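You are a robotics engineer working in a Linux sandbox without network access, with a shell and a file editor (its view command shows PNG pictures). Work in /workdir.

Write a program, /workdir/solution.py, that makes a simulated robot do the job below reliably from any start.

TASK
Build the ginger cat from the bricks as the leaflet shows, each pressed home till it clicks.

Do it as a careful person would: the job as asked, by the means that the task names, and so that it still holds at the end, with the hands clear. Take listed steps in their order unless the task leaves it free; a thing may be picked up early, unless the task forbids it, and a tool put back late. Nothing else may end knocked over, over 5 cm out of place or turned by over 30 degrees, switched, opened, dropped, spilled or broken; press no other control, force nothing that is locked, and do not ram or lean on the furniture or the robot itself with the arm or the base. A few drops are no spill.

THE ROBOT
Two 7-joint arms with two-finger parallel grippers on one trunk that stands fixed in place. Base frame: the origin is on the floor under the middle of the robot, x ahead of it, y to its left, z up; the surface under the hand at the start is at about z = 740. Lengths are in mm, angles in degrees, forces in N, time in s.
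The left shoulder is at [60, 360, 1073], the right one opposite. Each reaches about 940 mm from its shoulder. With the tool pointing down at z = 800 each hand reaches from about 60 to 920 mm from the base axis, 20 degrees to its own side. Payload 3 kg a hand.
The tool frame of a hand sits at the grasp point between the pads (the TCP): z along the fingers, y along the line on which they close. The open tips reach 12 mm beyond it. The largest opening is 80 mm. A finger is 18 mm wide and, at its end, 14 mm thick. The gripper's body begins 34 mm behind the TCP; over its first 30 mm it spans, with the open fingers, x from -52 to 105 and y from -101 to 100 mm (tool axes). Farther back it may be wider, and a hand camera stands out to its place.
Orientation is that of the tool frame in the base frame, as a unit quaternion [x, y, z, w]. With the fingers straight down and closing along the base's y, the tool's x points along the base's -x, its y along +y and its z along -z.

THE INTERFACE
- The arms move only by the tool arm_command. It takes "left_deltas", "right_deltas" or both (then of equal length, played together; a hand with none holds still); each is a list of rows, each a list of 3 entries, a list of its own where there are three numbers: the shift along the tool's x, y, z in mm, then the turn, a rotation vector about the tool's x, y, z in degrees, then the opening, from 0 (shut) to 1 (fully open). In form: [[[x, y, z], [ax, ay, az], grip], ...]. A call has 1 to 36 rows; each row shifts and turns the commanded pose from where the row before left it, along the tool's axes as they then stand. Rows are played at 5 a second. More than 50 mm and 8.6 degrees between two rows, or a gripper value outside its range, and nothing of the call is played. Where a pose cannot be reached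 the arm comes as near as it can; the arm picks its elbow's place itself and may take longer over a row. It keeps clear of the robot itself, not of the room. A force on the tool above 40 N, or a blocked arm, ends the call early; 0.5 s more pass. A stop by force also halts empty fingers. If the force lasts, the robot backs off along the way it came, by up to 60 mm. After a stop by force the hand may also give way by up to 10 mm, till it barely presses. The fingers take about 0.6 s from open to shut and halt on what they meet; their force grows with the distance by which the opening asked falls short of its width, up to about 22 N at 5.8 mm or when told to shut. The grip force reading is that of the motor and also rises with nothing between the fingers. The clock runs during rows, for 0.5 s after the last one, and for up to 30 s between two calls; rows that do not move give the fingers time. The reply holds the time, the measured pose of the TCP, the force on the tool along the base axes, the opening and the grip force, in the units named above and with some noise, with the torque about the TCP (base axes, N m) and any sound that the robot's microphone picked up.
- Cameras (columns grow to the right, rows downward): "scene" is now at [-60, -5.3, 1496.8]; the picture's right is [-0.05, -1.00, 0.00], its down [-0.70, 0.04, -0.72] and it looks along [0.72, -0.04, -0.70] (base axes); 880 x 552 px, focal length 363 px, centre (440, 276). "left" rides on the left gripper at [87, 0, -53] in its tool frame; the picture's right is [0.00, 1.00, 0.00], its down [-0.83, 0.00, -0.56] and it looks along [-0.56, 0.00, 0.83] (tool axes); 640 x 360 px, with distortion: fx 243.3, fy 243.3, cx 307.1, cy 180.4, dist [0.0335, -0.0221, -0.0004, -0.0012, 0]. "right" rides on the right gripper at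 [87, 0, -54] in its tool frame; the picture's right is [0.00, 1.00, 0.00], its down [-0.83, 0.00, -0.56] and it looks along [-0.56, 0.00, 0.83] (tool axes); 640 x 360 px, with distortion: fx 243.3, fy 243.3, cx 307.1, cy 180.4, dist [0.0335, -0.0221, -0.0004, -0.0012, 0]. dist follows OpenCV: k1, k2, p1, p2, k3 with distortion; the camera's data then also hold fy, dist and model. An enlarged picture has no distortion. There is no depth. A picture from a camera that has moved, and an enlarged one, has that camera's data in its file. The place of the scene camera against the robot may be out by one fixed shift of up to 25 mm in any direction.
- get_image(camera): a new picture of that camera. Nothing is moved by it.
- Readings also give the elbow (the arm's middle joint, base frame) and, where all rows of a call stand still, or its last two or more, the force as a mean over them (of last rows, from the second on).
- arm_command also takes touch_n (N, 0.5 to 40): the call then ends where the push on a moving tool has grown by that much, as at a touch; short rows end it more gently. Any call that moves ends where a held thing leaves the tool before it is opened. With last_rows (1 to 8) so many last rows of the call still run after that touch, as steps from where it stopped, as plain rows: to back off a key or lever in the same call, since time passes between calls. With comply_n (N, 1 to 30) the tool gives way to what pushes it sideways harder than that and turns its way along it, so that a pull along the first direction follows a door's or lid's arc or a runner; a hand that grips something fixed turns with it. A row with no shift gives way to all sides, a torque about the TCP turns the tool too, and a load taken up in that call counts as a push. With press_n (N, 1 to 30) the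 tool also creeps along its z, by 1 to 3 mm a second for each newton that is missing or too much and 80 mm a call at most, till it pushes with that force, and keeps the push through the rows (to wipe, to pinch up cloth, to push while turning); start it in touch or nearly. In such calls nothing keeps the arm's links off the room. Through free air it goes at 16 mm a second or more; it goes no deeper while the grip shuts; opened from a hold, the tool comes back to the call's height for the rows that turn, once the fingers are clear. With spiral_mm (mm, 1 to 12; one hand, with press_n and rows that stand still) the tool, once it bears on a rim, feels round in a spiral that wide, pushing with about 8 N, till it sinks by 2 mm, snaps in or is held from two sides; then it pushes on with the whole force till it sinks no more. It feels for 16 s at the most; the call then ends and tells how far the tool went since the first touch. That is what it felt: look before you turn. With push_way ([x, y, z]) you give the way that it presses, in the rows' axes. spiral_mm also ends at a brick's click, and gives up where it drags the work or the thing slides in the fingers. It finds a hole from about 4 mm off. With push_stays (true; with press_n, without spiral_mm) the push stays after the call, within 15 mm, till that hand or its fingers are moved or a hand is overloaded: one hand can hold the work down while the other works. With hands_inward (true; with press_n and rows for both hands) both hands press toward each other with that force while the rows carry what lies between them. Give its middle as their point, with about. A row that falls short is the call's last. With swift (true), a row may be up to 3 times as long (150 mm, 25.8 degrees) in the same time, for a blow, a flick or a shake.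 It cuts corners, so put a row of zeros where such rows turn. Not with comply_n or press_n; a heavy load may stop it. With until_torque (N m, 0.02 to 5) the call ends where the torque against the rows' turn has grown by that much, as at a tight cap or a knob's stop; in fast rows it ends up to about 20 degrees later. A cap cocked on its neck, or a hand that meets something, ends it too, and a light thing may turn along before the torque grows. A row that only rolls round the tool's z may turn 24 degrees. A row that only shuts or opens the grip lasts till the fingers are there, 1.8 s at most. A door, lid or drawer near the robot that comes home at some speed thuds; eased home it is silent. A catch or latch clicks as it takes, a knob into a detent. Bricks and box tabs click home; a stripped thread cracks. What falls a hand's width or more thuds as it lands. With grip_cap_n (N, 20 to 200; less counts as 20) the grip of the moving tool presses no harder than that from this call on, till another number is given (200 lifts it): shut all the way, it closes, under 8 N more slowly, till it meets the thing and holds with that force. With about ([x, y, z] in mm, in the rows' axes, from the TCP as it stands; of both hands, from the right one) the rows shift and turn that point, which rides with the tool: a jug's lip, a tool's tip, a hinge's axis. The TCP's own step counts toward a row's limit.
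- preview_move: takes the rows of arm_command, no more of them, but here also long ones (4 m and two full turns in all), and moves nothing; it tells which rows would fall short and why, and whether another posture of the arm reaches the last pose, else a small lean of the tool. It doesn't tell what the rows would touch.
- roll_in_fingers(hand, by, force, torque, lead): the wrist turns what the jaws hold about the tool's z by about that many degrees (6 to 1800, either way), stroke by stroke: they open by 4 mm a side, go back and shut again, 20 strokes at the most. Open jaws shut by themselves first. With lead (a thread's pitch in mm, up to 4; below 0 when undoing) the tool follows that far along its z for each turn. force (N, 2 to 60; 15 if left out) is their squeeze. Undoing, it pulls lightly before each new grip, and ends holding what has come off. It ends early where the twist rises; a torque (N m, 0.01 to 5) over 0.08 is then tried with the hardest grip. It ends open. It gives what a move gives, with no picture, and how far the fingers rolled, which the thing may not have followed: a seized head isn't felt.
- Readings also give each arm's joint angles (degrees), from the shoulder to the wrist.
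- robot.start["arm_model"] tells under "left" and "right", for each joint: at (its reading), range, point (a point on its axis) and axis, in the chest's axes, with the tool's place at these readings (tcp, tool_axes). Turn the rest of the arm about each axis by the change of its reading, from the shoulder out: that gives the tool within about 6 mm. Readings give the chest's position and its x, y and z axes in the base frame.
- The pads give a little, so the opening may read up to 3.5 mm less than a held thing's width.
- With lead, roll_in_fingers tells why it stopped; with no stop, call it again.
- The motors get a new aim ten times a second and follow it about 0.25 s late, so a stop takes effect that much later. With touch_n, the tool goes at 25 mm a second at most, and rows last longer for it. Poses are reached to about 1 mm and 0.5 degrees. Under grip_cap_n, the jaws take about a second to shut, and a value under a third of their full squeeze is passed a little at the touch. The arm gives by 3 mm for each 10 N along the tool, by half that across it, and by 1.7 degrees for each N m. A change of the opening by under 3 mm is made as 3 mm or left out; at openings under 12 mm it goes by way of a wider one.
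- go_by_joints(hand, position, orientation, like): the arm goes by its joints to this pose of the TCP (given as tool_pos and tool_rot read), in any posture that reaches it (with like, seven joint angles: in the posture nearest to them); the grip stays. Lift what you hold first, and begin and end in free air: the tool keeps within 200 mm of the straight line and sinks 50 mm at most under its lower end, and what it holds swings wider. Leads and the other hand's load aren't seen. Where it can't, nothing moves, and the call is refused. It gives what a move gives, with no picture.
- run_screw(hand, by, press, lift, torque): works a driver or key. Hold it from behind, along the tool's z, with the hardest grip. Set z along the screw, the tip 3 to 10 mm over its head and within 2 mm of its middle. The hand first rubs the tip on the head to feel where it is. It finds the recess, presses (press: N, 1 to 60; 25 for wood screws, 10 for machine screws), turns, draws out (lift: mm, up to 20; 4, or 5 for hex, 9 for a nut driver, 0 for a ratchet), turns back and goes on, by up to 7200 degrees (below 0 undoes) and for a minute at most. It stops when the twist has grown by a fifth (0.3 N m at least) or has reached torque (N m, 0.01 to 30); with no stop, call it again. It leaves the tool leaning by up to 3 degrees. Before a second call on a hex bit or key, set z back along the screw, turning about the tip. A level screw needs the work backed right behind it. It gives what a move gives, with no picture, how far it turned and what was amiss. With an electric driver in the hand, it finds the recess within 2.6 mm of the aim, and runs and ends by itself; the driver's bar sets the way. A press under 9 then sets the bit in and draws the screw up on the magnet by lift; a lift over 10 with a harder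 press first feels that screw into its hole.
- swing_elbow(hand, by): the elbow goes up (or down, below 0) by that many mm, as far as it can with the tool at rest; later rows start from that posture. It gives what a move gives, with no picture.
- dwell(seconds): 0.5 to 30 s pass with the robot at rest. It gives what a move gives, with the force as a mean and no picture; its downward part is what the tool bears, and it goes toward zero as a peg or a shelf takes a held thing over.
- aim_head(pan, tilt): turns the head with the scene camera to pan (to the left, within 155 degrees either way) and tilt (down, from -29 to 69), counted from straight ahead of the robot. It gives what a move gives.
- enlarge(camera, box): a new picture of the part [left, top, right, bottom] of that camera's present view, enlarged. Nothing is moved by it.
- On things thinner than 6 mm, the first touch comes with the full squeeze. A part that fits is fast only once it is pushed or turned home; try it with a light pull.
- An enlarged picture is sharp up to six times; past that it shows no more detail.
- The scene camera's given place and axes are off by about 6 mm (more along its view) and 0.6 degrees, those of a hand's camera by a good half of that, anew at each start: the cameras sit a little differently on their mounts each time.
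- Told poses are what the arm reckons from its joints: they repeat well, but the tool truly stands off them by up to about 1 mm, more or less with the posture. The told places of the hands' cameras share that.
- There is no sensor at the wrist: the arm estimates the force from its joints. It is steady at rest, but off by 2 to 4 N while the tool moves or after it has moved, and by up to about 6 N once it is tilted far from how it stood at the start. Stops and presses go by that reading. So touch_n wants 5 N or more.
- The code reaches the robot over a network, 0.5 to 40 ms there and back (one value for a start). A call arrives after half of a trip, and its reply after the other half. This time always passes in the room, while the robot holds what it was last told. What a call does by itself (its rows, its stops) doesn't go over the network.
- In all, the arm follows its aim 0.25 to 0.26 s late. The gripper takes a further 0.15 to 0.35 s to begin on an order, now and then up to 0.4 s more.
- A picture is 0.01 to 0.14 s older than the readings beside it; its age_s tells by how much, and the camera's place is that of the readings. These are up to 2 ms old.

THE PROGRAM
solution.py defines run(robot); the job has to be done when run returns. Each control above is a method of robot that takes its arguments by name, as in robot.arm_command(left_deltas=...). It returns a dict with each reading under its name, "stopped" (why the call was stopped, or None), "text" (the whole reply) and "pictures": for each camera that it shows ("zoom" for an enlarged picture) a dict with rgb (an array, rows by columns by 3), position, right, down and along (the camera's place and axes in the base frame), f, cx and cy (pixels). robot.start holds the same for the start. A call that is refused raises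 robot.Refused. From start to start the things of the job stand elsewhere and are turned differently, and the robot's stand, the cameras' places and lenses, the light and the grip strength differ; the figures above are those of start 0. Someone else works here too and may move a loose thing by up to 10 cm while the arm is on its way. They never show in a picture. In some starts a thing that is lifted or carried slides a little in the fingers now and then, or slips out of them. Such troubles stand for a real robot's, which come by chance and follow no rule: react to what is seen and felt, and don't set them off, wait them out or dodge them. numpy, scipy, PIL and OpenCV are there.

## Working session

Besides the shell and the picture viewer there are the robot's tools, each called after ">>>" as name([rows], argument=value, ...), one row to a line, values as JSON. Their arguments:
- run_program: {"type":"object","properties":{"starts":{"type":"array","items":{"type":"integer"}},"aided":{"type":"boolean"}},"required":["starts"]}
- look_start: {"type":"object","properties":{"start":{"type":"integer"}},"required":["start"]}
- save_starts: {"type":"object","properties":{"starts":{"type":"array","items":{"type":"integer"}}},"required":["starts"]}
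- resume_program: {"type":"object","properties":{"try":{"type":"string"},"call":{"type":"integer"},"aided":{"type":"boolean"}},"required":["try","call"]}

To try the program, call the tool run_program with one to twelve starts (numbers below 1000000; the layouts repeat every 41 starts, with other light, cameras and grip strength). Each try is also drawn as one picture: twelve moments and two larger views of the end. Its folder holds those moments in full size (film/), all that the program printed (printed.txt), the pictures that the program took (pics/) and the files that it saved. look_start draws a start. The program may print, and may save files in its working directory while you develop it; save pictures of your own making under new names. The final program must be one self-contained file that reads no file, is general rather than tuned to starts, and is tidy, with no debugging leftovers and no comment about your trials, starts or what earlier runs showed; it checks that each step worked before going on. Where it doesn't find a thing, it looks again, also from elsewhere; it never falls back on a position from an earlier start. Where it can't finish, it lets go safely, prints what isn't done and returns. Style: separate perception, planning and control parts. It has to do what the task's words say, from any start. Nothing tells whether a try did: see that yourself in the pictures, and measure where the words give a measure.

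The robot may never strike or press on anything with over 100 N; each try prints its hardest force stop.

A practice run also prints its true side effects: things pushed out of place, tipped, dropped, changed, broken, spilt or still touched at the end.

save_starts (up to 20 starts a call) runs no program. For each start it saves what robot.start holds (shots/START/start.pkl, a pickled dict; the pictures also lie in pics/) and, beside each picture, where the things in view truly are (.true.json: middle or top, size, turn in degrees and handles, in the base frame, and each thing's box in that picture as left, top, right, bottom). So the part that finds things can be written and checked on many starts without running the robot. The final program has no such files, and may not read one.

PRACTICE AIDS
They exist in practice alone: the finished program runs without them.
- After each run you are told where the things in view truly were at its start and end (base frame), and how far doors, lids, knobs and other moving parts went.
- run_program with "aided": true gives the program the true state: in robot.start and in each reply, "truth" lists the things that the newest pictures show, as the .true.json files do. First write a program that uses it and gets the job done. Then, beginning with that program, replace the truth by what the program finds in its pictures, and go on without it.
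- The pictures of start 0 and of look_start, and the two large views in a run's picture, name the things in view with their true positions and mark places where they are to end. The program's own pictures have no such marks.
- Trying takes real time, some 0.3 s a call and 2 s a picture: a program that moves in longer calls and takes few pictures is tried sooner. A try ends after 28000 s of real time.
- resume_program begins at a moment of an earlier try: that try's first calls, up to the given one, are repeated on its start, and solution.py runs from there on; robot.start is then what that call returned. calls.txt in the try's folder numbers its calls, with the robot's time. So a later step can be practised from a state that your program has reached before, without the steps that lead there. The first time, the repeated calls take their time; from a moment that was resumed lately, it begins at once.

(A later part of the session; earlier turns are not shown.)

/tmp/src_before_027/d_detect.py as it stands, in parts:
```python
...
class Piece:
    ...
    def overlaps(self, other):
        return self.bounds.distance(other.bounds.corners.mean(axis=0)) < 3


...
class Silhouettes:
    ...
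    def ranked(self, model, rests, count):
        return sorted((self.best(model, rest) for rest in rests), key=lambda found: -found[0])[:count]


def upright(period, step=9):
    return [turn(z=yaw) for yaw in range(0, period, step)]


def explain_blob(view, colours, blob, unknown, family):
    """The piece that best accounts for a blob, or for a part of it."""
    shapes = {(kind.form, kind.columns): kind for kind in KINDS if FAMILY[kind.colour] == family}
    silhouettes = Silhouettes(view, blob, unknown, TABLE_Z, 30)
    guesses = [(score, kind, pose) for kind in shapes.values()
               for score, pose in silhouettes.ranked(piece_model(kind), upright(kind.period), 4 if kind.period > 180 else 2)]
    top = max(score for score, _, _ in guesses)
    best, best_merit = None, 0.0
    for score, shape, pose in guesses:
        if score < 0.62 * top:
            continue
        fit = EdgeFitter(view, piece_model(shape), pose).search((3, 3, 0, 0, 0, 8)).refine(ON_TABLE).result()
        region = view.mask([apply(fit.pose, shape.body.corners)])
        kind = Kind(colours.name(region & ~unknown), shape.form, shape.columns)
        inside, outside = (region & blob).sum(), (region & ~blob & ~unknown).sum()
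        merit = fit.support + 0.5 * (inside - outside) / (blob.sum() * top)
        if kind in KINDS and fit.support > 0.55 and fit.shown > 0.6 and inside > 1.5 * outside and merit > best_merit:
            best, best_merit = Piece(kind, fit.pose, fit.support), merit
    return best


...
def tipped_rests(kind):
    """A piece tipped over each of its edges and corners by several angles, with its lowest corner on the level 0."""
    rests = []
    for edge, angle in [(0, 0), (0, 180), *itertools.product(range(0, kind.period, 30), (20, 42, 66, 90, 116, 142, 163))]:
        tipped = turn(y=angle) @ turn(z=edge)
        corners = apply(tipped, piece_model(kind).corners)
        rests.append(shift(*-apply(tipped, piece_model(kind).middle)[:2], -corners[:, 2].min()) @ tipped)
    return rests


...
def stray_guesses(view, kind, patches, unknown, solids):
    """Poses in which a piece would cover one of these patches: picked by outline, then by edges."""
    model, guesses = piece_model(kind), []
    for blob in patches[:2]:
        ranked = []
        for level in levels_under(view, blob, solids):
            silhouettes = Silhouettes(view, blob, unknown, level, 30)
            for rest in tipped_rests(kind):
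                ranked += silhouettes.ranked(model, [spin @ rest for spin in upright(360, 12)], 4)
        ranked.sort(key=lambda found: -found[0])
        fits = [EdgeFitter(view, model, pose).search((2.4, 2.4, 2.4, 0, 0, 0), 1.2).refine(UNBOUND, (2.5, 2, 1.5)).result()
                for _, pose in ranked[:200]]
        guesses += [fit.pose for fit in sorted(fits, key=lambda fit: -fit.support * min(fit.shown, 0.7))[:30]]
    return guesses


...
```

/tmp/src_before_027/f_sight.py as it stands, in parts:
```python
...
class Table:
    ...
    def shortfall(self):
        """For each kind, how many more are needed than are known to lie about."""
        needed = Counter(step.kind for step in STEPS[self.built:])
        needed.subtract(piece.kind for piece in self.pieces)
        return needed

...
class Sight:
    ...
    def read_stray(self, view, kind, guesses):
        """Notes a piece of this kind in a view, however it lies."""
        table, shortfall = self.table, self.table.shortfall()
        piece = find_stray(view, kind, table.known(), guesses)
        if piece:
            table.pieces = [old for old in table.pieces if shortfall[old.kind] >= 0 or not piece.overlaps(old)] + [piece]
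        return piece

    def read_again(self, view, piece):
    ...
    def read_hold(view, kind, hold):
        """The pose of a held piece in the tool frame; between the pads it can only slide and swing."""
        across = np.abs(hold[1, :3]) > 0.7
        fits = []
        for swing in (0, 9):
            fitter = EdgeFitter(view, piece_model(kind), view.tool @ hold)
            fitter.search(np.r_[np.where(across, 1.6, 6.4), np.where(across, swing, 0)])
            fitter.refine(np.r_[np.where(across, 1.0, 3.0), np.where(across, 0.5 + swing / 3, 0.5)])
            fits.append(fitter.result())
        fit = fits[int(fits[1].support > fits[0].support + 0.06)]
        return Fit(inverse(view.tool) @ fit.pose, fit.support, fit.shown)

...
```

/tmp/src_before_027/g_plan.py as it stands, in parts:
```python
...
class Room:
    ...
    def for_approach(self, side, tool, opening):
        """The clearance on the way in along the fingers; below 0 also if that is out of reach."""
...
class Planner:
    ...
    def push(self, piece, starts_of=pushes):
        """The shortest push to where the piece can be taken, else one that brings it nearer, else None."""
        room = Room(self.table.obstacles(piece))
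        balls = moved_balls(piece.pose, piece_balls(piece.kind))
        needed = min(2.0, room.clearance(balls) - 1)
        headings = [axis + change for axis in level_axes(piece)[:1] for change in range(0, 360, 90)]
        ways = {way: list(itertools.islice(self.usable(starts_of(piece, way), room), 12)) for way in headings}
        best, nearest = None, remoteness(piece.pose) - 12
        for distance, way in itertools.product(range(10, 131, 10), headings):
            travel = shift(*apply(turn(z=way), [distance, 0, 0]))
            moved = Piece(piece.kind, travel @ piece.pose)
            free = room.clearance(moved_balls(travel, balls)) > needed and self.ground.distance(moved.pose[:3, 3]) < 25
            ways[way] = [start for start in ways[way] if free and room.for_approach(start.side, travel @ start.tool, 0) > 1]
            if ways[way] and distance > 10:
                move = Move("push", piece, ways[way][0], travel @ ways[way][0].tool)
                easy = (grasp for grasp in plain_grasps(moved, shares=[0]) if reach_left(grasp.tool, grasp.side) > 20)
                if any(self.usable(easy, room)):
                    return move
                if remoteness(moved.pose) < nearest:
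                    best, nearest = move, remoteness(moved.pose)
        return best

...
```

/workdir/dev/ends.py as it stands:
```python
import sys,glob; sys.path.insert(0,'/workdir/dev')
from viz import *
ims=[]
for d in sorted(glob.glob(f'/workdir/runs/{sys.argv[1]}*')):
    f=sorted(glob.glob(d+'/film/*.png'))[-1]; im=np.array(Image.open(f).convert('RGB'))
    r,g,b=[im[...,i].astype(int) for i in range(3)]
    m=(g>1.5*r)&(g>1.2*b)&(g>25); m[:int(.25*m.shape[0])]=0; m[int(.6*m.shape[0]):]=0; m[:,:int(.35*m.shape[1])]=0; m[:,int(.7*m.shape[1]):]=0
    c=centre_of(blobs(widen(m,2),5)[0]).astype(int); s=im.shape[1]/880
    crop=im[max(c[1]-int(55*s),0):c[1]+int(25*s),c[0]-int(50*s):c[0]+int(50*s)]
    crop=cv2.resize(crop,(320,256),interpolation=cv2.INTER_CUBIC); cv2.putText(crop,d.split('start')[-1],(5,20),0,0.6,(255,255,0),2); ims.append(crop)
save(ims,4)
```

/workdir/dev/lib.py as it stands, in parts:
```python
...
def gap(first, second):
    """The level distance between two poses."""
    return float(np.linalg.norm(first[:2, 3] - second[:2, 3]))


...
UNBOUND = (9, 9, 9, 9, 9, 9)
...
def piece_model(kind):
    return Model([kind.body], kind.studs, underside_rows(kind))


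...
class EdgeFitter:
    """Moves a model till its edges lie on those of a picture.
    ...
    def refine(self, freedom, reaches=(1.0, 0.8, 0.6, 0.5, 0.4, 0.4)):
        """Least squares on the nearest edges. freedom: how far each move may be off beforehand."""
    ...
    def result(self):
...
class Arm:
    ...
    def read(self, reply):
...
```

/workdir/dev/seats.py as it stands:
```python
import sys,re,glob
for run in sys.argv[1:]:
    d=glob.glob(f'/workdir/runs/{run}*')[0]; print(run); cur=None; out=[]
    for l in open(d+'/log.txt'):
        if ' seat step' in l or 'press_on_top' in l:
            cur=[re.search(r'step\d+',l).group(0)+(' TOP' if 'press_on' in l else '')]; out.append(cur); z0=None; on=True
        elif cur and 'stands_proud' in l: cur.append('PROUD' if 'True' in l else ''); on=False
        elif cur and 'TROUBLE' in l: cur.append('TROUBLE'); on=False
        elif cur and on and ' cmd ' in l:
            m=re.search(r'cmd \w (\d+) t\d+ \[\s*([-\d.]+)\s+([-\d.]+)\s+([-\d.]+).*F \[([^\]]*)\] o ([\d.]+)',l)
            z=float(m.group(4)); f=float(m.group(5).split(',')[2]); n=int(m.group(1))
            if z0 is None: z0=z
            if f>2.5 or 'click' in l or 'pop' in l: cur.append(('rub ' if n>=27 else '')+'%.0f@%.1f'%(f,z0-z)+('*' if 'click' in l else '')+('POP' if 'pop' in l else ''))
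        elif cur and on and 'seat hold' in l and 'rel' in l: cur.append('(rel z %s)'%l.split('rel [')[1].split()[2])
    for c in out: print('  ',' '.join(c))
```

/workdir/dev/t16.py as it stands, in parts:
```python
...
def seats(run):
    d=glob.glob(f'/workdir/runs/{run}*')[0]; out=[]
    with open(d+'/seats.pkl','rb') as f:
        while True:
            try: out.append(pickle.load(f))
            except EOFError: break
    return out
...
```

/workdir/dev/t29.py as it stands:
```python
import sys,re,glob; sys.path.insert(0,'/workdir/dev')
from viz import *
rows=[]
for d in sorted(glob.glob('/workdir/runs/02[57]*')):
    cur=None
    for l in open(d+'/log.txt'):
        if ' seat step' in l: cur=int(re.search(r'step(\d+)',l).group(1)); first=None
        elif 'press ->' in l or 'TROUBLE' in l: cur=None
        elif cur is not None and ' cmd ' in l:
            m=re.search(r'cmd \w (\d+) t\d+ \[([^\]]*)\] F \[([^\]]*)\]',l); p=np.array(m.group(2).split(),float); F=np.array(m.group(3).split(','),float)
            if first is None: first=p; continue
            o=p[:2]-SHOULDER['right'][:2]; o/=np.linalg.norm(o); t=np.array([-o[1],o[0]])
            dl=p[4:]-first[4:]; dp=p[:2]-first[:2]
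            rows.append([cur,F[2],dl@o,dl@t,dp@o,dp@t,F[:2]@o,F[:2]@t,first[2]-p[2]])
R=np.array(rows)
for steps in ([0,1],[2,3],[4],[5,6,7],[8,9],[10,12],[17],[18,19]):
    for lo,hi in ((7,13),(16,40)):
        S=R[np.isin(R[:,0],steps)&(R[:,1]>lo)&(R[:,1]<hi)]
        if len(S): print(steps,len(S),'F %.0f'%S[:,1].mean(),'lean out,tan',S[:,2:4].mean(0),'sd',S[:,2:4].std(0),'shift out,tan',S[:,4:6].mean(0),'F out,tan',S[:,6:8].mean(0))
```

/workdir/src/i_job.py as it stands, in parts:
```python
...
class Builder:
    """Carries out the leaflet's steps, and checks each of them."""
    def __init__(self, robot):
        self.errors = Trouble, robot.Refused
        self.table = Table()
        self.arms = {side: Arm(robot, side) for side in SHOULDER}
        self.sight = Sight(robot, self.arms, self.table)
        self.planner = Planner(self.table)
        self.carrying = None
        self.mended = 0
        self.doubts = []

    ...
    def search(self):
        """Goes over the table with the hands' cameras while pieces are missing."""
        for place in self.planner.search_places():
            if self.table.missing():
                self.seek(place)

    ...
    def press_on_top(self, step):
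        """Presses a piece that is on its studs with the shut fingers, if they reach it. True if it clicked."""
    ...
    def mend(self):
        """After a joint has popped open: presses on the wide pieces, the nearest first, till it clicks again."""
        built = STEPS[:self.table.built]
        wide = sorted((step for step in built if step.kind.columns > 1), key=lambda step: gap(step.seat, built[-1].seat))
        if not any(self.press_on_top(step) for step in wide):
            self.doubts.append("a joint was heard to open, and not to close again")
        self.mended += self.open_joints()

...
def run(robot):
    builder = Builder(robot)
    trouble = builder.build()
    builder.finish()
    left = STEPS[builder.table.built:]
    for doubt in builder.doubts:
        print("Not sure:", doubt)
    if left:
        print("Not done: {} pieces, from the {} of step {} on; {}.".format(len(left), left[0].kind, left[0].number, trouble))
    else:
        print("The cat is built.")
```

```bash
cd /workdir; python3 - <<'E'
def sub(path, a, b):
    s=open(path).read(); assert s.count(a)==1,(path,a,s.count(a)); open(path,'w').write(s.replace(a,b))
d='src/d_detect.py'; f='src/f_sight.py'; g='src/g_plan.py'; j='src/i_job.py'
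sub(d,'''    guesses = [(score, kind, pose) for kind in shapes.values()
               for score, pose in silhouettes.ranked(piece_model(kind), upright(kind.period), 4 if kind.period > 180 else 2)]
''','''    guesses = [(score, kind, pose) for kind in shapes.values() for score, pose
               in silhouettes.ranked(piece_model(kind), upright(kind.period), 4 if kind.form == "slope" else 2)]
''')
sub(d,'''    rests = []
    for edge, angle in [(0, 0), (0, 180), *itertools.product(range(0, kind.period, 30), (20, 42, 66, 90, 116, 142, 163))]:
''','''    rests, tips = [], itertools.product(range(0, kind.period, 30), (20, 42, 66, 90, 116, 142, 163))
    for edge, angle in [(0, 0), (0, 180), *tips]:
''')
sub(d,'''        fits = [EdgeFitter(view, model, pose).search((2.4, 2.4, 2.4, 0, 0, 0), 1.2).refine(UNBOUND, (2.5, 2, 1.5)).result()
                for _, pose in ranked[:200]]
''','''        fitters = (EdgeFitter(view, model, pose).search((2.4, 2.4, 2.4, 0, 0, 0), 1.2) for _, pose in ranked[:200])
        fits = [fitter.refine(UNBOUND, (2.5, 2, 1.5)).result() for fitter in fitters]
''')
sub(f,'''            table.pieces = [old for old in table.pieces if shortfall[old.kind] >= 0 or not piece.overlaps(old)] + [piece]
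''','''            table.pieces = [old for old in table.pieces if shortfall[old.kind] >= 0 or not piece.overlaps(old)]
            table.pieces.append(piece)
''')
sub(f,'''        for swing in (0, 9):
            fitter = EdgeFitter(view, piece_model(kind), view.tool @ hold)
            fitter.search(np.r_[np.where(across, 1.6, 6.4), np.where(across, swing, 0)])
            fitter.refine(np.r_[np.where(across, 1.0, 3.0), np.where(across, 0.5 + swing / 3, 0.5)])
''','''        for angle in (0, 9):
            fitter = EdgeFitter(view, piece_model(kind), view.tool @ hold)
            fitter.search(np.r_[np.where(across, 1.6, 6.4), np.where(across, angle, 0)])
            fitter.refine(np.r_[np.where(across, 1.0, 3.0), np.where(across, 0.5 + angle / 3, 0.5)])
''')
sub(g,'''            ways[way] = [start for start in ways[way] if free and room.for_approach(start.side, travel @ start.tool, 0) > 1]
''','''            ways[way] = [start for start in ways[way]
                         if free and room.for_approach(start.side, travel @ start.tool, 0) > 1]
''')
sub(j,'''        wide = sorted((step for step in built if step.kind.columns > 1), key=lambda step: gap(step.seat, built[-1].seat))
        if not any(self.press_on_top(step) for step in wide):
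''','''        nearest = sorted(built, key=lambda step: gap(step.seat, built[-1].seat))
        if not any(self.press_on_top(step) for step in nearest if step.kind.columns > 1):
''')
sub(j,'''        print("Not done: {} pieces, from the {} of step {} on; {}.".format(len(left), left[0].kind, left[0].number, trouble))
''','''        print("Not done: {} pieces, from the {} of step {} on.".format(len(left), left[0].kind, left[0].number))
        print("Last trouble:", trouble or "the moves made no headway")
''')
sub(j,'''        self.errors = Trouble, robot.Refused
''','''        self.errors = Trouble, robot.Refused, np.linalg.LinAlgError, cv2.error
''')
E
cat >> dev/tail.py <<'E'
_binit = Builder.__init__
def _bi(self, robot):
    _binit(self, robot); self.errors = Trouble, robot.Refused
Builder.__init__ = _bi
E
dev/build.sh; awk 'length>120{print FILENAME": "FNR": "length}' src/*.py; cp -r src /tmp/src_before_028
```

```text
(no output)
```

>>> run_program(starts=[17,18,19,41,42,44,45,47])

```text
start 17: the program ran to its end; ended at 940 s after 485 calls; force stops 0; side effects: none; picture: runs/028_start17/film.png
truly, at the start (base frame, mm): green base plate middle [782.0, -136.0, 745.0], turned -59.0 degrees; white two-by-two brick middle [698.0, -266.0, 752.0], turned 67.0 degrees; white two-by-two brick middle [739.0, -412.0, 752.0], turned -86.0 degrees; orange two-by-two brick middle [597.0, -348.0, 752.0], turned -117.0 degrees; orange two-by-two brick middle [782.0, 84.0, 752.0], turned -110.0 degrees; orange two-by-six brick middle [853.0, -331.0, 752.0], turned 75.0 degrees; orange two-by-three brick middle [640.0, 2.0, 752.0], turned -56.0 degrees; brown two-by-two brick middle [771.0, -274.0, 752.0], turned -72.0 degrees; white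 two-by-two brick middle [662.0, -329.0, 752.0], turned 97.0 degrees; orange two-by-two building tile middle [680.0, -436.0, 743.0], turned 110.0 degrees; red two-by-two building plate middle [600.0, -249.0, 745.0], turned -54.0 degrees; brown one-by-two brick middle [639.0, -185.0, 752.0], turned -50.0 degrees; white two-by-four brick middle [711.0, 193.0, 752.0], turned -106.0 degrees; orange one-by-two brick middle [716.0, 31.0, 752.0], turned -64.0 degrees; orange two-by-two brick middle [777.0, 144.0, 752.0], turned 119.0 degrees; green one-by-two brick middle [676.0, 99.0, 752.0], turned -74.0 degrees
truly, at the end (base frame, mm): green base plate middle [768.0, -128.0, 745.0], turned -59.0 degrees; white two-by-two brick middle [751.0, -101.0, 758.0], turned 121.0 degrees; white two-by-two brick middle [785.0, -156.0, 816.0], turned -59.0 degrees; orange two-by-two brick middle [751.0, -101.0, 777.0], turned -59.0 degrees; orange two-by-two brick middle [785.0, -156.0, 777.0], turned -59.0 degrees; orange two-by-six brick middle [768.0, -128.0, 796.0], turned 121.0 degrees; orange two-by-three brick middle [747.0, -94.0, 816.0], turned -59.0 degrees; brown two-by-two brick middle [768.0, -128.0, 816.0], turned 31.0 degrees; white two-by-two brick middle [785.0, -156.0, 758.0], turned 121.0 degrees; orange two-by-two building tile middle [760.0, -115.0, 826.0], turned -149.0 degrees; red two-by-two building plate middle [785.0, -156.0, 828.0], turned 31.0 degrees; brown one-by-two brick middle [739.0, -81.0, 835.0], turned 31.0 degrees; white two-by-four brick middle [785.0, -156.0, 841.0], turned -59.0 degrees; orange one-by-two brick middle [739.0, -81.0, 854.0], turned 31.0 degrees; orange two-by-two brick middle [785.0, -156.0, 860.0], turned -149.0 degrees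; green one-by-two brick middle [772.0, -135.0, 861.0], turned 31.0 degrees
The cat is built.

start 18: the program ran to its end; ended at 898 s after 475 calls; force stops 0; side effects: none; picture: runs/028_start18/film.png
truly, at the start (base frame, mm): green base plate middle [736.0, -111.0, 745.0], turned -118.0 degrees; white two-by-two brick middle [725.0, -256.0, 752.0], turned 65.0 degrees; white two-by-two brick middle [727.0, -420.0, 752.0], turned -66.0 degrees; orange two-by-two brick middle [719.0, -476.0, 752.0], turned -105.0 degrees; orange two-by-two brick middle [785.0, 18.0, 752.0], turned -112.0 degrees; orange two-by-six brick middle [902.0, -315.0, 752.0], turned 67.0 degrees; orange two-by-three brick middle [726.0, 100.0, 752.0], turned -107.0 degrees; brown two-by-two brick middle [805.0, -288.0, 752.0], turned -109.0 degrees; white two-by-two brick middle [596.0, -318.0, 752.0], turned 81.0 degrees; orange two-by-two building tile middle [667.0, -395.0, 743.0], turned 93.0 degrees; red two-by-two building plate middle [705.0, -326.0, 745.0], turned -73.0 degrees; brown one-by-two brick middle [587.0, -226.0, 752.0], turned -53.0 degrees; white two-by-four brick middle [724.0, 181.0, 752.0], turned -80.0 degrees; orange one-by-two brick middle [618.0, -17.0, 752.0], turned -100.0 degrees; orange two-by-two brick middle [783.0, 145.0, 752.0], turned 89.0 degrees; green one-by-two brick middle [605.0, 124.0, 752.0], turned -74.0 degrees
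truly, at the end (base frame, mm): green base plate middle [717.0, -110.0, 745.0], turned -116.0 degrees; white two-by-two brick middle [730.0, -82.0, 758.0], turned 64.0 degrees; white two-by-two brick middle [703.0, -140.0, 816.0], turned -26.0 degrees; orange two-by-two brick middle [703.0, -139.0, 777.0], turned -116.0 degrees; orange two-by-two brick middle [730.0, -82.0, 777.0], turned -116.0 degrees; orange two-by-six brick middle [717.0, -111.0, 797.0], turned 64.0 degrees; orange two-by-three brick middle [734.0, -75.0, 816.0], turned -116.0 degrees; brown two-by-two brick middle [717.0, -111.0, 816.0], turned -116.0 degrees; white two-by-two brick middle [703.0, -139.0, 758.0], turned 64.0 degrees; orange two-by-two building tile middle [724.0, -96.0, 827.0], turned 65.0 degrees; red two-by-two building plate middle [703.0, -140.0, 829.0], turned -26.0 degrees; brown one-by-two brick middle [741.0, -60.0, 835.0], turned -26.0 degrees; white two-by-four brick middle [703.0, -140.0, 841.0], turned -116.0 degrees; orange one-by-two brick middle [741.0, -60.0, 854.0], turned -25.0 degrees; orange two-by-two brick middle [703.0, -140.0, 861.0], turned 64.0 degrees; green one-by-two brick middle [714.0, -118.0, 861.0], turned -26.0 degrees
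The cat is built.

start 19: the program ran to its end; ended at 882 s after 471 calls; force stops 0; side effects: none; picture: runs/028_start19/film.png
truly, at the start (base frame, mm): green base plate middle [764.0, -96.0, 745.0], turned -96.0 degrees; white two-by-two brick middle [720.0, -262.0, 752.0], turned 84.0 degrees; white two-by-two brick middle [735.0, -424.0, 752.0], turned -96.0 degrees; orange two-by-two brick middle [621.0, -488.0, 752.0], turned -81.0 degrees; orange two-by-two brick middle [717.0, 43.0, 752.0], turned -91.0 degrees; orange two-by-six brick middle [791.0, -346.0, 752.0], turned 85.0 degrees; orange two-by-three brick middle [793.0, 39.0, 752.0], turned -78.0 degrees; brown two-by-two brick middle [671.0, -206.0, 752.0], turned -66.0 degrees; white two-by-two brick middle [640.0, -334.0, 752.0], turned 97.0 degrees; orange two-by-two building tile middle [634.0, -409.0, 743.0], turned 94.0 degrees; red two-by-two building plate middle [784.0, -222.0, 745.0], turned -64.0 degrees; brown one-by-two brick middle [671.0, -149.0, 752.0], turned -101.0 degrees; white two-by-four brick middle [734.0, 191.0, 752.0], turned -82.0 degrees; orange one-by-two brick middle [675.0, -36.0, 752.0], turned -122.0 degrees; orange two-by-two brick middle [717.0, 105.0, 752.0], turned 94.0 degrees; green one-by-two brick middle [635.0, 115.0, 752.0], turned -90.0 degrees
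truly, at the end (base frame, mm): green base plate middle [750.0, -100.0, 745.0], turned -94.0 degrees; white two-by-two brick middle [752.0, -68.0, 758.0], turned 86.0 degrees; white two-by-two brick middle [748.0, -132.0, 816.0], turned -94.0 degrees; orange two-by-two brick middle [748.0, -132.0, 777.0], turned -94.0 degrees; orange two-by-two brick middle [752.0, -68.0, 777.0], turned -94.0 degrees; orange two-by-six brick middle [750.0, -100.0, 797.0], turned 86.0 degrees; orange two-by-three brick middle [753.0, -60.0, 816.0], turned -94.0 degrees; brown two-by-two brick middle [750.0, -100.0, 816.0], turned -4.0 degrees; white two-by-two brick middle [748.0, -132.0, 758.0], turned 86.0 degrees; orange two-by-two building tile middle [751.0, -84.0, 827.0], turned 86.0 degrees; red two-by-two building plate middle [748.0, -132.0, 829.0], turned -94.0 degrees; brown one-by-two brick middle [754.0, -44.0, 835.0], turned -4.0 degrees; white two-by-four brick middle [748.0, -132.0, 841.0], turned -94.0 degrees; orange one-by-two brick middle [754.0, -44.0, 854.0], turned -4.0 degrees; orange two-by-two brick middle [748.0, -132.0, 861.0], turned 86.0 degrees; green one-by-two brick middle [750.0, -108.0, 861.0], turned -4.0 degrees
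The cat is built.

start 41: the program ran to its end; ended at 909 s after 487 calls; force stops 0; side effects: none; picture: runs/028_start41/film.png
truly, at the start (base frame, mm): green base plate middle [766.0, -110.0, 745.0], turned -93.0 degrees; white two-by-two brick middle [625.0, -206.0, 752.0], turned 93.0 degrees; white two-by-two brick middle [712.0, -402.0, 752.0], turned -93.0 degrees; orange two-by-two brick middle [605.0, -432.0, 752.0], turned -69.0 degrees; orange two-by-two brick middle [791.0, 29.0, 752.0], turned -58.0 degrees; orange two-by-six brick middle [792.0, -345.0, 752.0], turned 94.0 degrees; orange two-by-three brick middle [614.0, -19.0, 752.0], turned -99.0 degrees; brown two-by-two brick middle [755.0, -244.0, 752.0], turned -88.0 degrees; white two-by-two brick middle [663.0, -317.0, 752.0], turned 100.0 degrees; orange two-by-two building tile middle [616.0, -367.0, 743.0], turned 84.0 degrees; red two-by-two building plate middle [609.0, -265.0, 745.0], turned -78.0 degrees; brown one-by-two brick middle [575.0, -167.0, 752.0], turned -76.0 degrees; white two-by-four brick middle [719.0, 178.0, 752.0], turned -78.0 degrees; orange one-by-two brick middle [698.0, 24.0, 752.0], turned -101.0 degrees; orange two-by-two brick middle [795.0, 118.0, 752.0], turned 87.0 degrees; green one-by-two brick middle [606.0, 118.0, 752.0], turned -82.0 degrees
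truly, at the end (base frame, mm): green base plate middle [747.0, -116.0, 745.0], turned -90.0 degrees; white two-by-two brick middle [747.0, -84.0, 758.0], turned 90.0 degrees; white two-by-two brick middle [747.0, -148.0, 816.0], turned -90.0 degrees; orange two-by-two brick middle [747.0, -84.0, 777.0], turned 0.0 degrees; orange two-by-two brick middle [747.0, -148.0, 777.0], turned 0.0 degrees; orange two-by-six brick middle [747.0, -116.0, 797.0], turned 90.0 degrees; orange two-by-three brick middle [747.0, -76.0, 816.0], turned -90.0 degrees; brown two-by-two brick middle [747.0, -116.0, 816.0], turned -90.0 degrees; white two-by-two brick middle [747.0, -148.0, 758.0], turned 90.0 degrees; orange two-by-two building tile middle [747.0, -100.0, 827.0], turned 90.0 degrees; red two-by-two building plate middle [747.0, -148.0, 829.0], turned -90.0 degrees; brown one-by-two brick middle [747.0, -60.0, 835.0], turned 0.0 degrees; white two-by-four brick middle [747.0, -148.0, 841.0], turned -90.0 degrees; orange one-by-two brick middle [747.0, -60.0, 854.0], turned 0.0 degrees; orange two-by-two brick middle [747.0, -148.0, 861.0], turned 90.0 degrees; green one-by-two brick middle [747.0, -124.0, 861.0], turned 0.0 degrees
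The cat is built.

start 42: the program ran to its end; ended at 1012 s after 526 calls; force stops 0; side effects: none; picture: runs/028_start42/film.png
truly, at the start (base frame, mm): green base plate middle [727.0, -72.0, 745.0], turned -84.0 degrees; white two-by-two brick middle [602.0, -150.0, 752.0], turned 79.0 degrees; white two-by-two brick middle [790.0, -394.0, 752.0], turned -112.0 degrees; orange two-by-two brick middle [599.0, -467.0, 752.0], turned -97.0 degrees; orange two-by-two brick middle [794.0, 60.0, 752.0], turned -111.0 degrees; orange two-by-six brick middle [870.0, -353.0, 752.0], turned 97.0 degrees; orange two-by-three brick middle [710.0, 67.0, 752.0], turned -66.0 degrees; brown two-by-two brick middle [870.0, -186.0, 752.0], turned -64.0 degrees; white two-by-two brick middle [583.0, -212.0, 752.0], turned 90.0 degrees; orange two-by-two building tile middle [616.0, -311.0, 743.0], turned 84.0 degrees; red two-by-two building plate middle [739.0, -251.0, 745.0], turned -104.0 degrees; brown one-by-two brick middle [661.0, -232.0, 752.0], turned -80.0 degrees; white two-by-four brick middle [728.0, 172.0, 752.0], turned -71.0 degrees; orange one-by-two brick middle [608.0, -54.0, 752.0], turned -64.0 degrees; orange two-by-two brick middle [850.0, 30.0, 752.0], turned 72.0 degrees; green one-by-two brick middle [628.0, 86.0, 752.0], turned -82.0 degrees
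truly, at the end (base frame, mm): green base plate middle [714.0, -70.0, 745.0], turned -84.0 degrees; white two-by-two brick middle [711.0, -38.0, 758.0], turned 96.0 degrees; white two-by-two brick middle [717.0, -102.0, 816.0], turned -84.0 degrees; orange two-by-two brick middle [718.0, -102.0, 861.0], turned -84.0 degrees; orange two-by-two brick middle [717.0, -102.0, 777.0], turned -84.0 degrees; orange two-by-six brick middle [714.0, -70.0, 797.0], turned 96.0 degrees; orange two-by-three brick middle [710.0, -30.0, 816.0], turned 96.0 degrees; brown two-by-two brick middle [714.0, -70.0, 816.0], turned 6.0 degrees; white two-by-two brick middle [717.0, -102.0, 758.0], turned 96.0 degrees; orange two-by-two building tile middle [712.0, -54.0, 827.0], turned 96.0 degrees; red two-by-two building plate middle [717.0, -102.0, 829.0], turned -84.0 degrees; brown one-by-two brick middle [708.0, -14.0, 835.0], turned 6.0 degrees; white two-by-four brick middle [718.0, -102.0, 842.0], turned 96.0 degrees; orange one-by-two brick middle [708.0, -14.0, 854.0], turned 6.0 degrees; orange two-by-two brick middle [711.0, -38.0, 777.0], turned -174.0 degrees; green one-by-two brick middle [716.0, -78.0, 861.0], turned 6.0 degrees
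The cat is built.

start 44: the program ran to its end; ended at 1013 s after 518 calls; force stops 0; side effects: none; picture: runs/028_start44/film.png
truly, at the start (base frame, mm): green base plate middle [693.0, -109.0, 745.0], turned -104.0 degrees; white two-by-two brick middle [729.0, -237.0, 752.0], turned 102.0 degrees; white two-by-two brick middle [716.0, -390.0, 752.0], turned -76.0 degrees; orange two-by-two brick middle [578.0, -393.0, 752.0], turned -95.0 degrees; orange two-by-two brick middle [769.0, 42.0, 752.0], turned -61.0 degrees; orange two-by-six brick middle [878.0, -340.0, 752.0], turned 75.0 degrees; orange two-by-three brick middle [709.0, 76.0, 752.0], turned -90.0 degrees; brown two-by-two brick middle [811.0, -279.0, 752.0], turned -77.0 degrees; white two-by-two brick middle [581.0, -307.0, 752.0], turned 114.0 degrees; orange two-by-two building tile middle [638.0, -412.0, 743.0], turned 75.0 degrees; red two-by-two building plate middle [781.0, -374.0, 745.0], turned -75.0 degrees; brown one-by-two brick middle [632.0, -274.0, 752.0], turned -58.0 degrees; white two-by-four brick middle [696.0, 193.0, 752.0], turned -90.0 degrees; orange one-by-two brick middle [760.0, 95.0, 752.0], turned -88.0 degrees; orange two-by-two brick middle [760.0, 170.0, 752.0], turned 104.0 degrees; green one-by-two brick middle [642.0, 49.0, 752.0], turned -108.0 degrees
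truly, at the end (base frame, mm): green base plate middle [679.0, -106.0, 745.0], turned -102.0 degrees; white two-by-two brick middle [686.0, -75.0, 758.0], turned 78.0 degrees; white two-by-two brick middle [673.0, -137.0, 816.0], turned -12.0 degrees; orange two-by-two brick middle [686.0, -75.0, 777.0], turned -102.0 degrees; orange two-by-two brick middle [673.0, -137.0, 777.0], turned -12.0 degrees; orange two-by-six brick middle [679.0, -106.0, 797.0], turned 78.0 degrees; orange two-by-three brick middle [688.0, -67.0, 816.0], turned -102.0 degrees; brown two-by-two brick middle [679.0, -106.0, 816.0], turned -102.0 degrees; white two-by-two brick middle [673.0, -137.0, 758.0], turned 168.0 degrees; orange two-by-two building tile middle [683.0, -90.0, 827.0], turned 78.0 degrees; red two-by-two building plate middle [673.0, -137.0, 829.0], turned -12.0 degrees; brown one-by-two brick middle [691.0, -51.0, 835.0], turned -12.0 degrees; white two-by-four brick middle [673.0, -138.0, 842.0], turned -102.0 degrees; orange one-by-two brick middle [691.0, -51.0, 854.0], turned -12.0 degrees; orange two-by-two brick middle [674.0, -138.0, 861.0], turned 78.0 degrees; green one-by-two brick middle [679.0, -114.0, 861.0], turned -12.0 degrees
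The cat is built.

start 45: the program ran to its end; ended at 947 s after 493 calls; force stops 0; side effects: none; picture: runs/028_start45/film.png
truly, at the start (base frame, mm): green base plate middle [704.0, -97.0, 745.0], turned -118.0 degrees; white two-by-two brick middle [715.0, -252.0, 752.0], turned 80.0 degrees; white two-by-two brick middle [730.0, -413.0, 752.0], turned -120.0 degrees; orange two-by-two brick middle [609.0, -450.0, 752.0], turned -117.0 degrees; orange two-by-two brick middle [809.0, 80.0, 752.0], turned -54.0 degrees; orange two-by-six brick middle [888.0, -243.0, 752.0], turned 99.0 degrees; orange two-by-three brick middle [820.0, -3.0, 752.0], turned -88.0 degrees; brown two-by-two brick middle [780.0, -278.0, 752.0], turned -95.0 degrees; white two-by-two brick middle [587.0, -330.0, 752.0], turned 110.0 degrees; orange two-by-two building tile middle [628.0, -388.0, 743.0], turned 100.0 degrees; red two-by-two building plate middle [621.0, -256.0, 745.0], turned -84.0 degrees; brown one-by-two brick middle [668.0, -273.0, 752.0], turned -73.0 degrees; white two-by-four brick middle [722.0, 170.0, 752.0], turned -88.0 degrees; orange one-by-two brick middle [582.0, 3.0, 752.0], turned -75.0 degrees; orange two-by-two brick middle [729.0, 85.0, 752.0], turned 70.0 degrees; green one-by-two brick middle [668.0, 70.0, 752.0], turned -108.0 degrees
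truly, at the end (base frame, mm): green base plate middle [689.0, -94.0, 745.0], turned -116.0 degrees; white two-by-two brick middle [703.0, -65.0, 758.0], turned 64.0 degrees; white two-by-two brick middle [675.0, -123.0, 816.0], turned -116.0 degrees; orange two-by-two brick middle [703.0, -65.0, 777.0], turned -116.0 degrees; orange two-by-two brick middle [675.0, -123.0, 861.0], turned -26.0 degrees; orange two-by-six brick middle [689.0, -94.0, 797.0], turned 64.0 degrees; orange two-by-three brick middle [707.0, -58.0, 816.0], turned -116.0 degrees; brown two-by-two brick middle [689.0, -94.0, 816.0], turned -116.0 degrees; white two-by-two brick middle [675.0, -123.0, 758.0], turned 154.0 degrees; orange two-by-two building tile middle [696.0, -80.0, 826.0], turned 64.0 degrees; red two-by-two building plate middle [675.0, -123.0, 829.0], turned -26.0 degrees; brown one-by-two brick middle [714.0, -44.0, 835.0], turned -26.0 degrees; white two-by-four brick middle [675.0, -123.0, 841.0], turned -116.0 degrees; orange one-by-two brick middle [714.0, -44.0, 854.0], turned -26.0 degrees; orange two-by-two brick middle [675.0, -123.0, 777.0], turned 64.0 degrees; green one-by-two brick middle [686.0, -102.0, 861.0], turned -26.0 degrees
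The cat is built.

start 47: the program ran to its end; ended at 981 s after 523 calls; force stops 0; side effects: none; picture: runs/028_start47/film.png
truly, at the start (base frame, mm): green base plate middle [695.0, -127.0, 745.0], turned -105.0 degrees; white two-by-two brick middle [845.0, -151.0, 752.0], turned 98.0 degrees; white two-by-two brick middle [725.0, -422.0, 752.0], turned -110.0 degrees; orange two-by-two brick middle [579.0, -470.0, 752.0], turned -102.0 degrees; orange two-by-two brick middle [717.0, 71.0, 752.0], turned -73.0 degrees; orange two-by-six brick middle [855.0, -377.0, 752.0], turned 112.0 degrees; orange two-by-three brick middle [834.0, 31.0, 752.0], turned -57.0 degrees; brown two-by-two brick middle [778.0, -292.0, 752.0], turned -122.0 degrees; white two-by-two brick middle [611.0, -317.0, 752.0], turned 91.0 degrees; orange two-by-two building tile middle [597.0, -377.0, 743.0], turned 92.0 degrees; red two-by-two building plate middle [673.0, -328.0, 745.0], turned -78.0 degrees; brown one-by-two brick middle [702.0, -261.0, 752.0], turned -124.0 degrees; white two-by-four brick middle [716.0, 183.0, 752.0], turned -103.0 degrees; orange one-by-two brick middle [640.0, 13.0, 752.0], turned -80.0 degrees; orange two-by-two brick middle [793.0, 175.0, 752.0], turned 100.0 degrees; green one-by-two brick middle [584.0, 49.0, 752.0], turned -70.0 degrees
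truly, at the end (base frame, mm): green base plate middle [683.0, -122.0, 745.0], turned -103.0 degrees; white two-by-two brick middle [676.0, -153.0, 816.0], turned -13.0 degrees; white two-by-two brick middle [676.0, -153.0, 758.0], turned -104.0 degrees; orange two-by-two brick middle [676.0, -153.0, 777.0], turned -104.0 degrees; orange two-by-two brick middle [691.0, -91.0, 777.0], turned -103.0 degrees; orange two-by-six brick middle [683.0, -122.0, 797.0], turned 77.0 degrees; orange two-by-three brick middle [693.0, -83.0, 816.0], turned 77.0 degrees; brown two-by-two brick middle [684.0, -122.0, 816.0], turned -103.0 degrees; white two-by-two brick middle [691.0, -91.0, 758.0], turned 77.0 degrees; orange two-by-two building tile middle [687.0, -106.0, 827.0], turned 77.0 degrees; red two-by-two building plate middle [676.0, -153.0, 829.0], turned -103.0 degrees; brown one-by-two brick middle [697.0, -67.0, 835.0], turned 167.0 degrees; white two-by-four brick middle [676.0, -153.0, 841.0], turned -103.0 degrees; orange one-by-two brick middle [697.0, -68.0, 854.0], turned -13.0 degrees; orange two-by-two brick middle [676.0, -153.0, 861.0], turned 167.0 degrees; green one-by-two brick middle [682.0, -130.0, 861.0], turned -13.0 degrees
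The cat is built.
```

```bash
cd /workdir; cat > dev/chk.sh <<'E'
#!/bin/bash
cd /workdir
for d in runs/$1*; do n=$(basename $d); echo "== $n clicks $(grep -o ' click' $d/log.txt | wc -l) pops $(grep -c ' pop' $d/log.txt) thud $(grep -c 'thud' $d/log.txt)"; python3 dev/seats.py $n | grep "rel z\|POP\|TOP\|PROUD" | cut -c1-150; grep "TROUBLE\|REFUSED" $d/log.txt | sed -E 's/ +/ /g' | cut -c1-120; done
E
chmod +x dev/chk.sh; dev/chk.sh 028; sed -i "s#runs/02\[57\]\*#runs/028*#" dev/t29.py; python3 dev/t29.py | grep "^\[4\]\|^\[17\]\|^\[18"; python3 dev/seats.py $(ls runs | grep ^028) | grep "step4 \|step17 "; python3 dev/ends.py 028
```

```text
== 028_start17 clicks 20 pops 0 thud 0
   step12 rub 4@0.0 11@0.1 (rel z 5.04) rub 5@1.0 13@4.1* 23@4.2 4@4.1 3@4.1 
   step17 rub 6@0.0 21@0.1 3@0.0 (rel z 5.15) rub 4@0.7 22@1.4 20@4.1 24@4.3* 26@4.5 
[30] TROUBLE the white 2x2 brick is no longer there [ 696.7 -265.37 740. ]
[52] TROUBLE the white 2x2 brick is no longer there [ 698.12 -208.67 740. ]
== 028_start18 clicks 20 pops 0 thud 0
== 028_start19 clicks 20 pops 0 thud 0
[230] TROUBLE the white 2x4 brick is no longer there [733.64 192.35 740. ]
== 028_start41 clicks 20 pops 0 thud 0
[410] TROUBLE the right arm was stopped: stopped in row 32 (right hand): the held thing left the tool; the commanded pos
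== 028_start42 clicks 20 pops 0 thud 0
[239] TROUBLE the red 2x2 plate has slid too far in the fingers
== 028_start44 clicks 20 pops 0 thud 0
   step4 rub 6@0.0 22@0.0 (rel z 5.01) rub 4@0.8 22@4.2* 30@4.3 4@4.3  TROUBLE
[55] TROUBLE the right arm was stopped: stopped in row 9 (right hand): the held thing left the tool; the commanded pose 
[183] TROUBLE the right arm was stopped: stopped in row 18 (right hand): the held thing left the tool; the commanded pos
== 028_start45 clicks 20 pops 0 thud 1
   step14 6@2.5 11@2.7 (rel z 0.09)
   step14 TOP 9@40.5* 11@40.6 11@40.6 
   step17 rub 4@0.0 20@0.1 (rel z 3.87) 19@4.1* 28@4.2 
[165] TROUBLE the right arm was stopped: stopped in row 11 (right hand): the held thing left the tool; the commanded pos
== 028_start47 clicks 20 pops 0 thud 1
[52] TROUBLE the right arm was stopped: stopped in row 8 (right hand): the held thing left the tool; the commanded pose 
[440] TROUBLE the right arm was stopped: stopped in row 6 (right hand): the held thing left the tool; the commanded pose
[451] TROUBLE the right arm was stopped: stopped in row 13 (right hand): the held thing left the tool; the commanded pos
[4] 20 F 21 lean out,tan [-0.02 -0.34] sd [0.09 0.19] shift out,tan [ 0.24 -0.18] F out,tan [-0.79  0.72]
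[17] 24 F 23 lean out,tan [-0.17 -0.31] sd [0.12 0.17] shift out,tan [-0.08  0.09] F out,tan [1.39 0.71]
[18, 19] 25 F 10 lean out,tan [-0.   -0.24] sd [0.09 0.17] shift out,tan [ 0.1  -0.09] F out,tan [-0.26  0.73]
[18, 19] 18 F 19 lean out,tan [-0.08 -0.31] sd [0.18 0.2 ] shift out,tan [-0.11 -0.03] F out,tan [-0.09  0.07]
   step4 rub 4@0.0 19@1.2 18@3.1 22@3.2 25@3.4* 27@3.7 
   step17 rub 6@0.0 21@0.1 3@0.0 (rel z 5.15) rub 4@0.7 22@1.4 20@4.1 24@4.3* 26@4.5 
   step4 15@3.2* 23@3.3 
   step17 19@1.6 17@3.7* 25@3.8 
   step4 17@1.2 16@3.0 19@3.1 23@3.3* 25@3.3 
   step17 19@0.9 19@0.9 19@3.6* 25@3.7 
   step4 rub 5@0.0 18@3.0* 25@3.2 
   step17 rub 4@0.0 21@0.8 21@0.8 21@3.6* 27@4.4 3@4.3  TROUBLE
   step4 rub 4@0.0 16@3.1 21@3.1* 24@3.2 
   step17 rub 5@0.0 22@0.6 21@0.6 21@3.6* 29@3.7 4@3.6 
   step4 rub 6@0.0 22@0.0 (rel z 5.01) rub 4@0.8 22@4.2* 30@4.3 4@4.3  TROUBLE
   step17 rub 5@0.0 22@0.5 24@3.2* 33@3.4 5@3.2 3@4.2 
   step4 rub 4@0.0 15@3.4* 25@3.4  TROUBLE
   step17 rub 4@0.0 20@0.1 (rel z 3.87) 19@4.1* 28@4.2 
   step4 rub 5@0.0 16@2.7 21@3.0* 24@3.2 
   step17 rub 5@0.0 24@0.8 24@0.8 21@3.6* 30@4.5 
```

View /tmp/m.png

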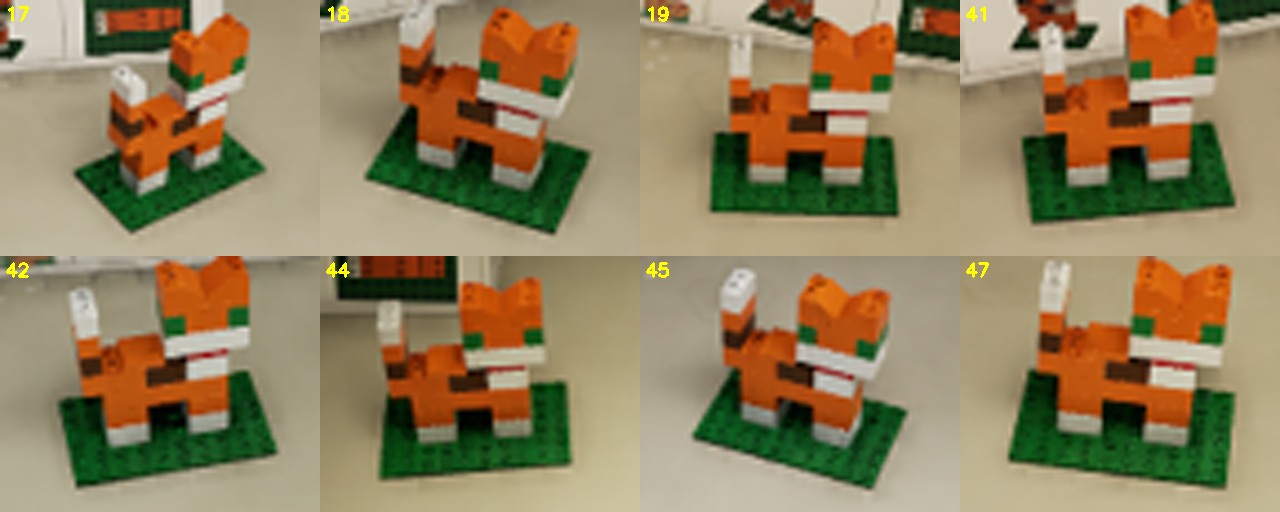

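```bash
cd /workdir && ls && wc -l src/*.py && cat dev/build.sh && ls tries 2>/dev/null | tail -12
```

```text
data
dev
pics
runs
shots
solution.py
src
start0
    17 src/a_head.py
   331 src/b_geometry.py
   280 src/c_fit.py
   338 src/d_detect.py
    32 src/e_calib.py
   241 src/f_sight.py
   443 src/g_plan.py
   145 src/h_control.py
   394 src/i_job.py
  2221 total
#!/bin/bash
cd /workdir; cat src/*.py > dev/lib.py
if [ "$1" = final ]; then cp dev/lib.py solution.py; else cat dev/lib.py dev/tail.py "$@" > solution.py; fi
python3 -c "import sys; sys.path.insert(0,'/workdir'); import solution"
```

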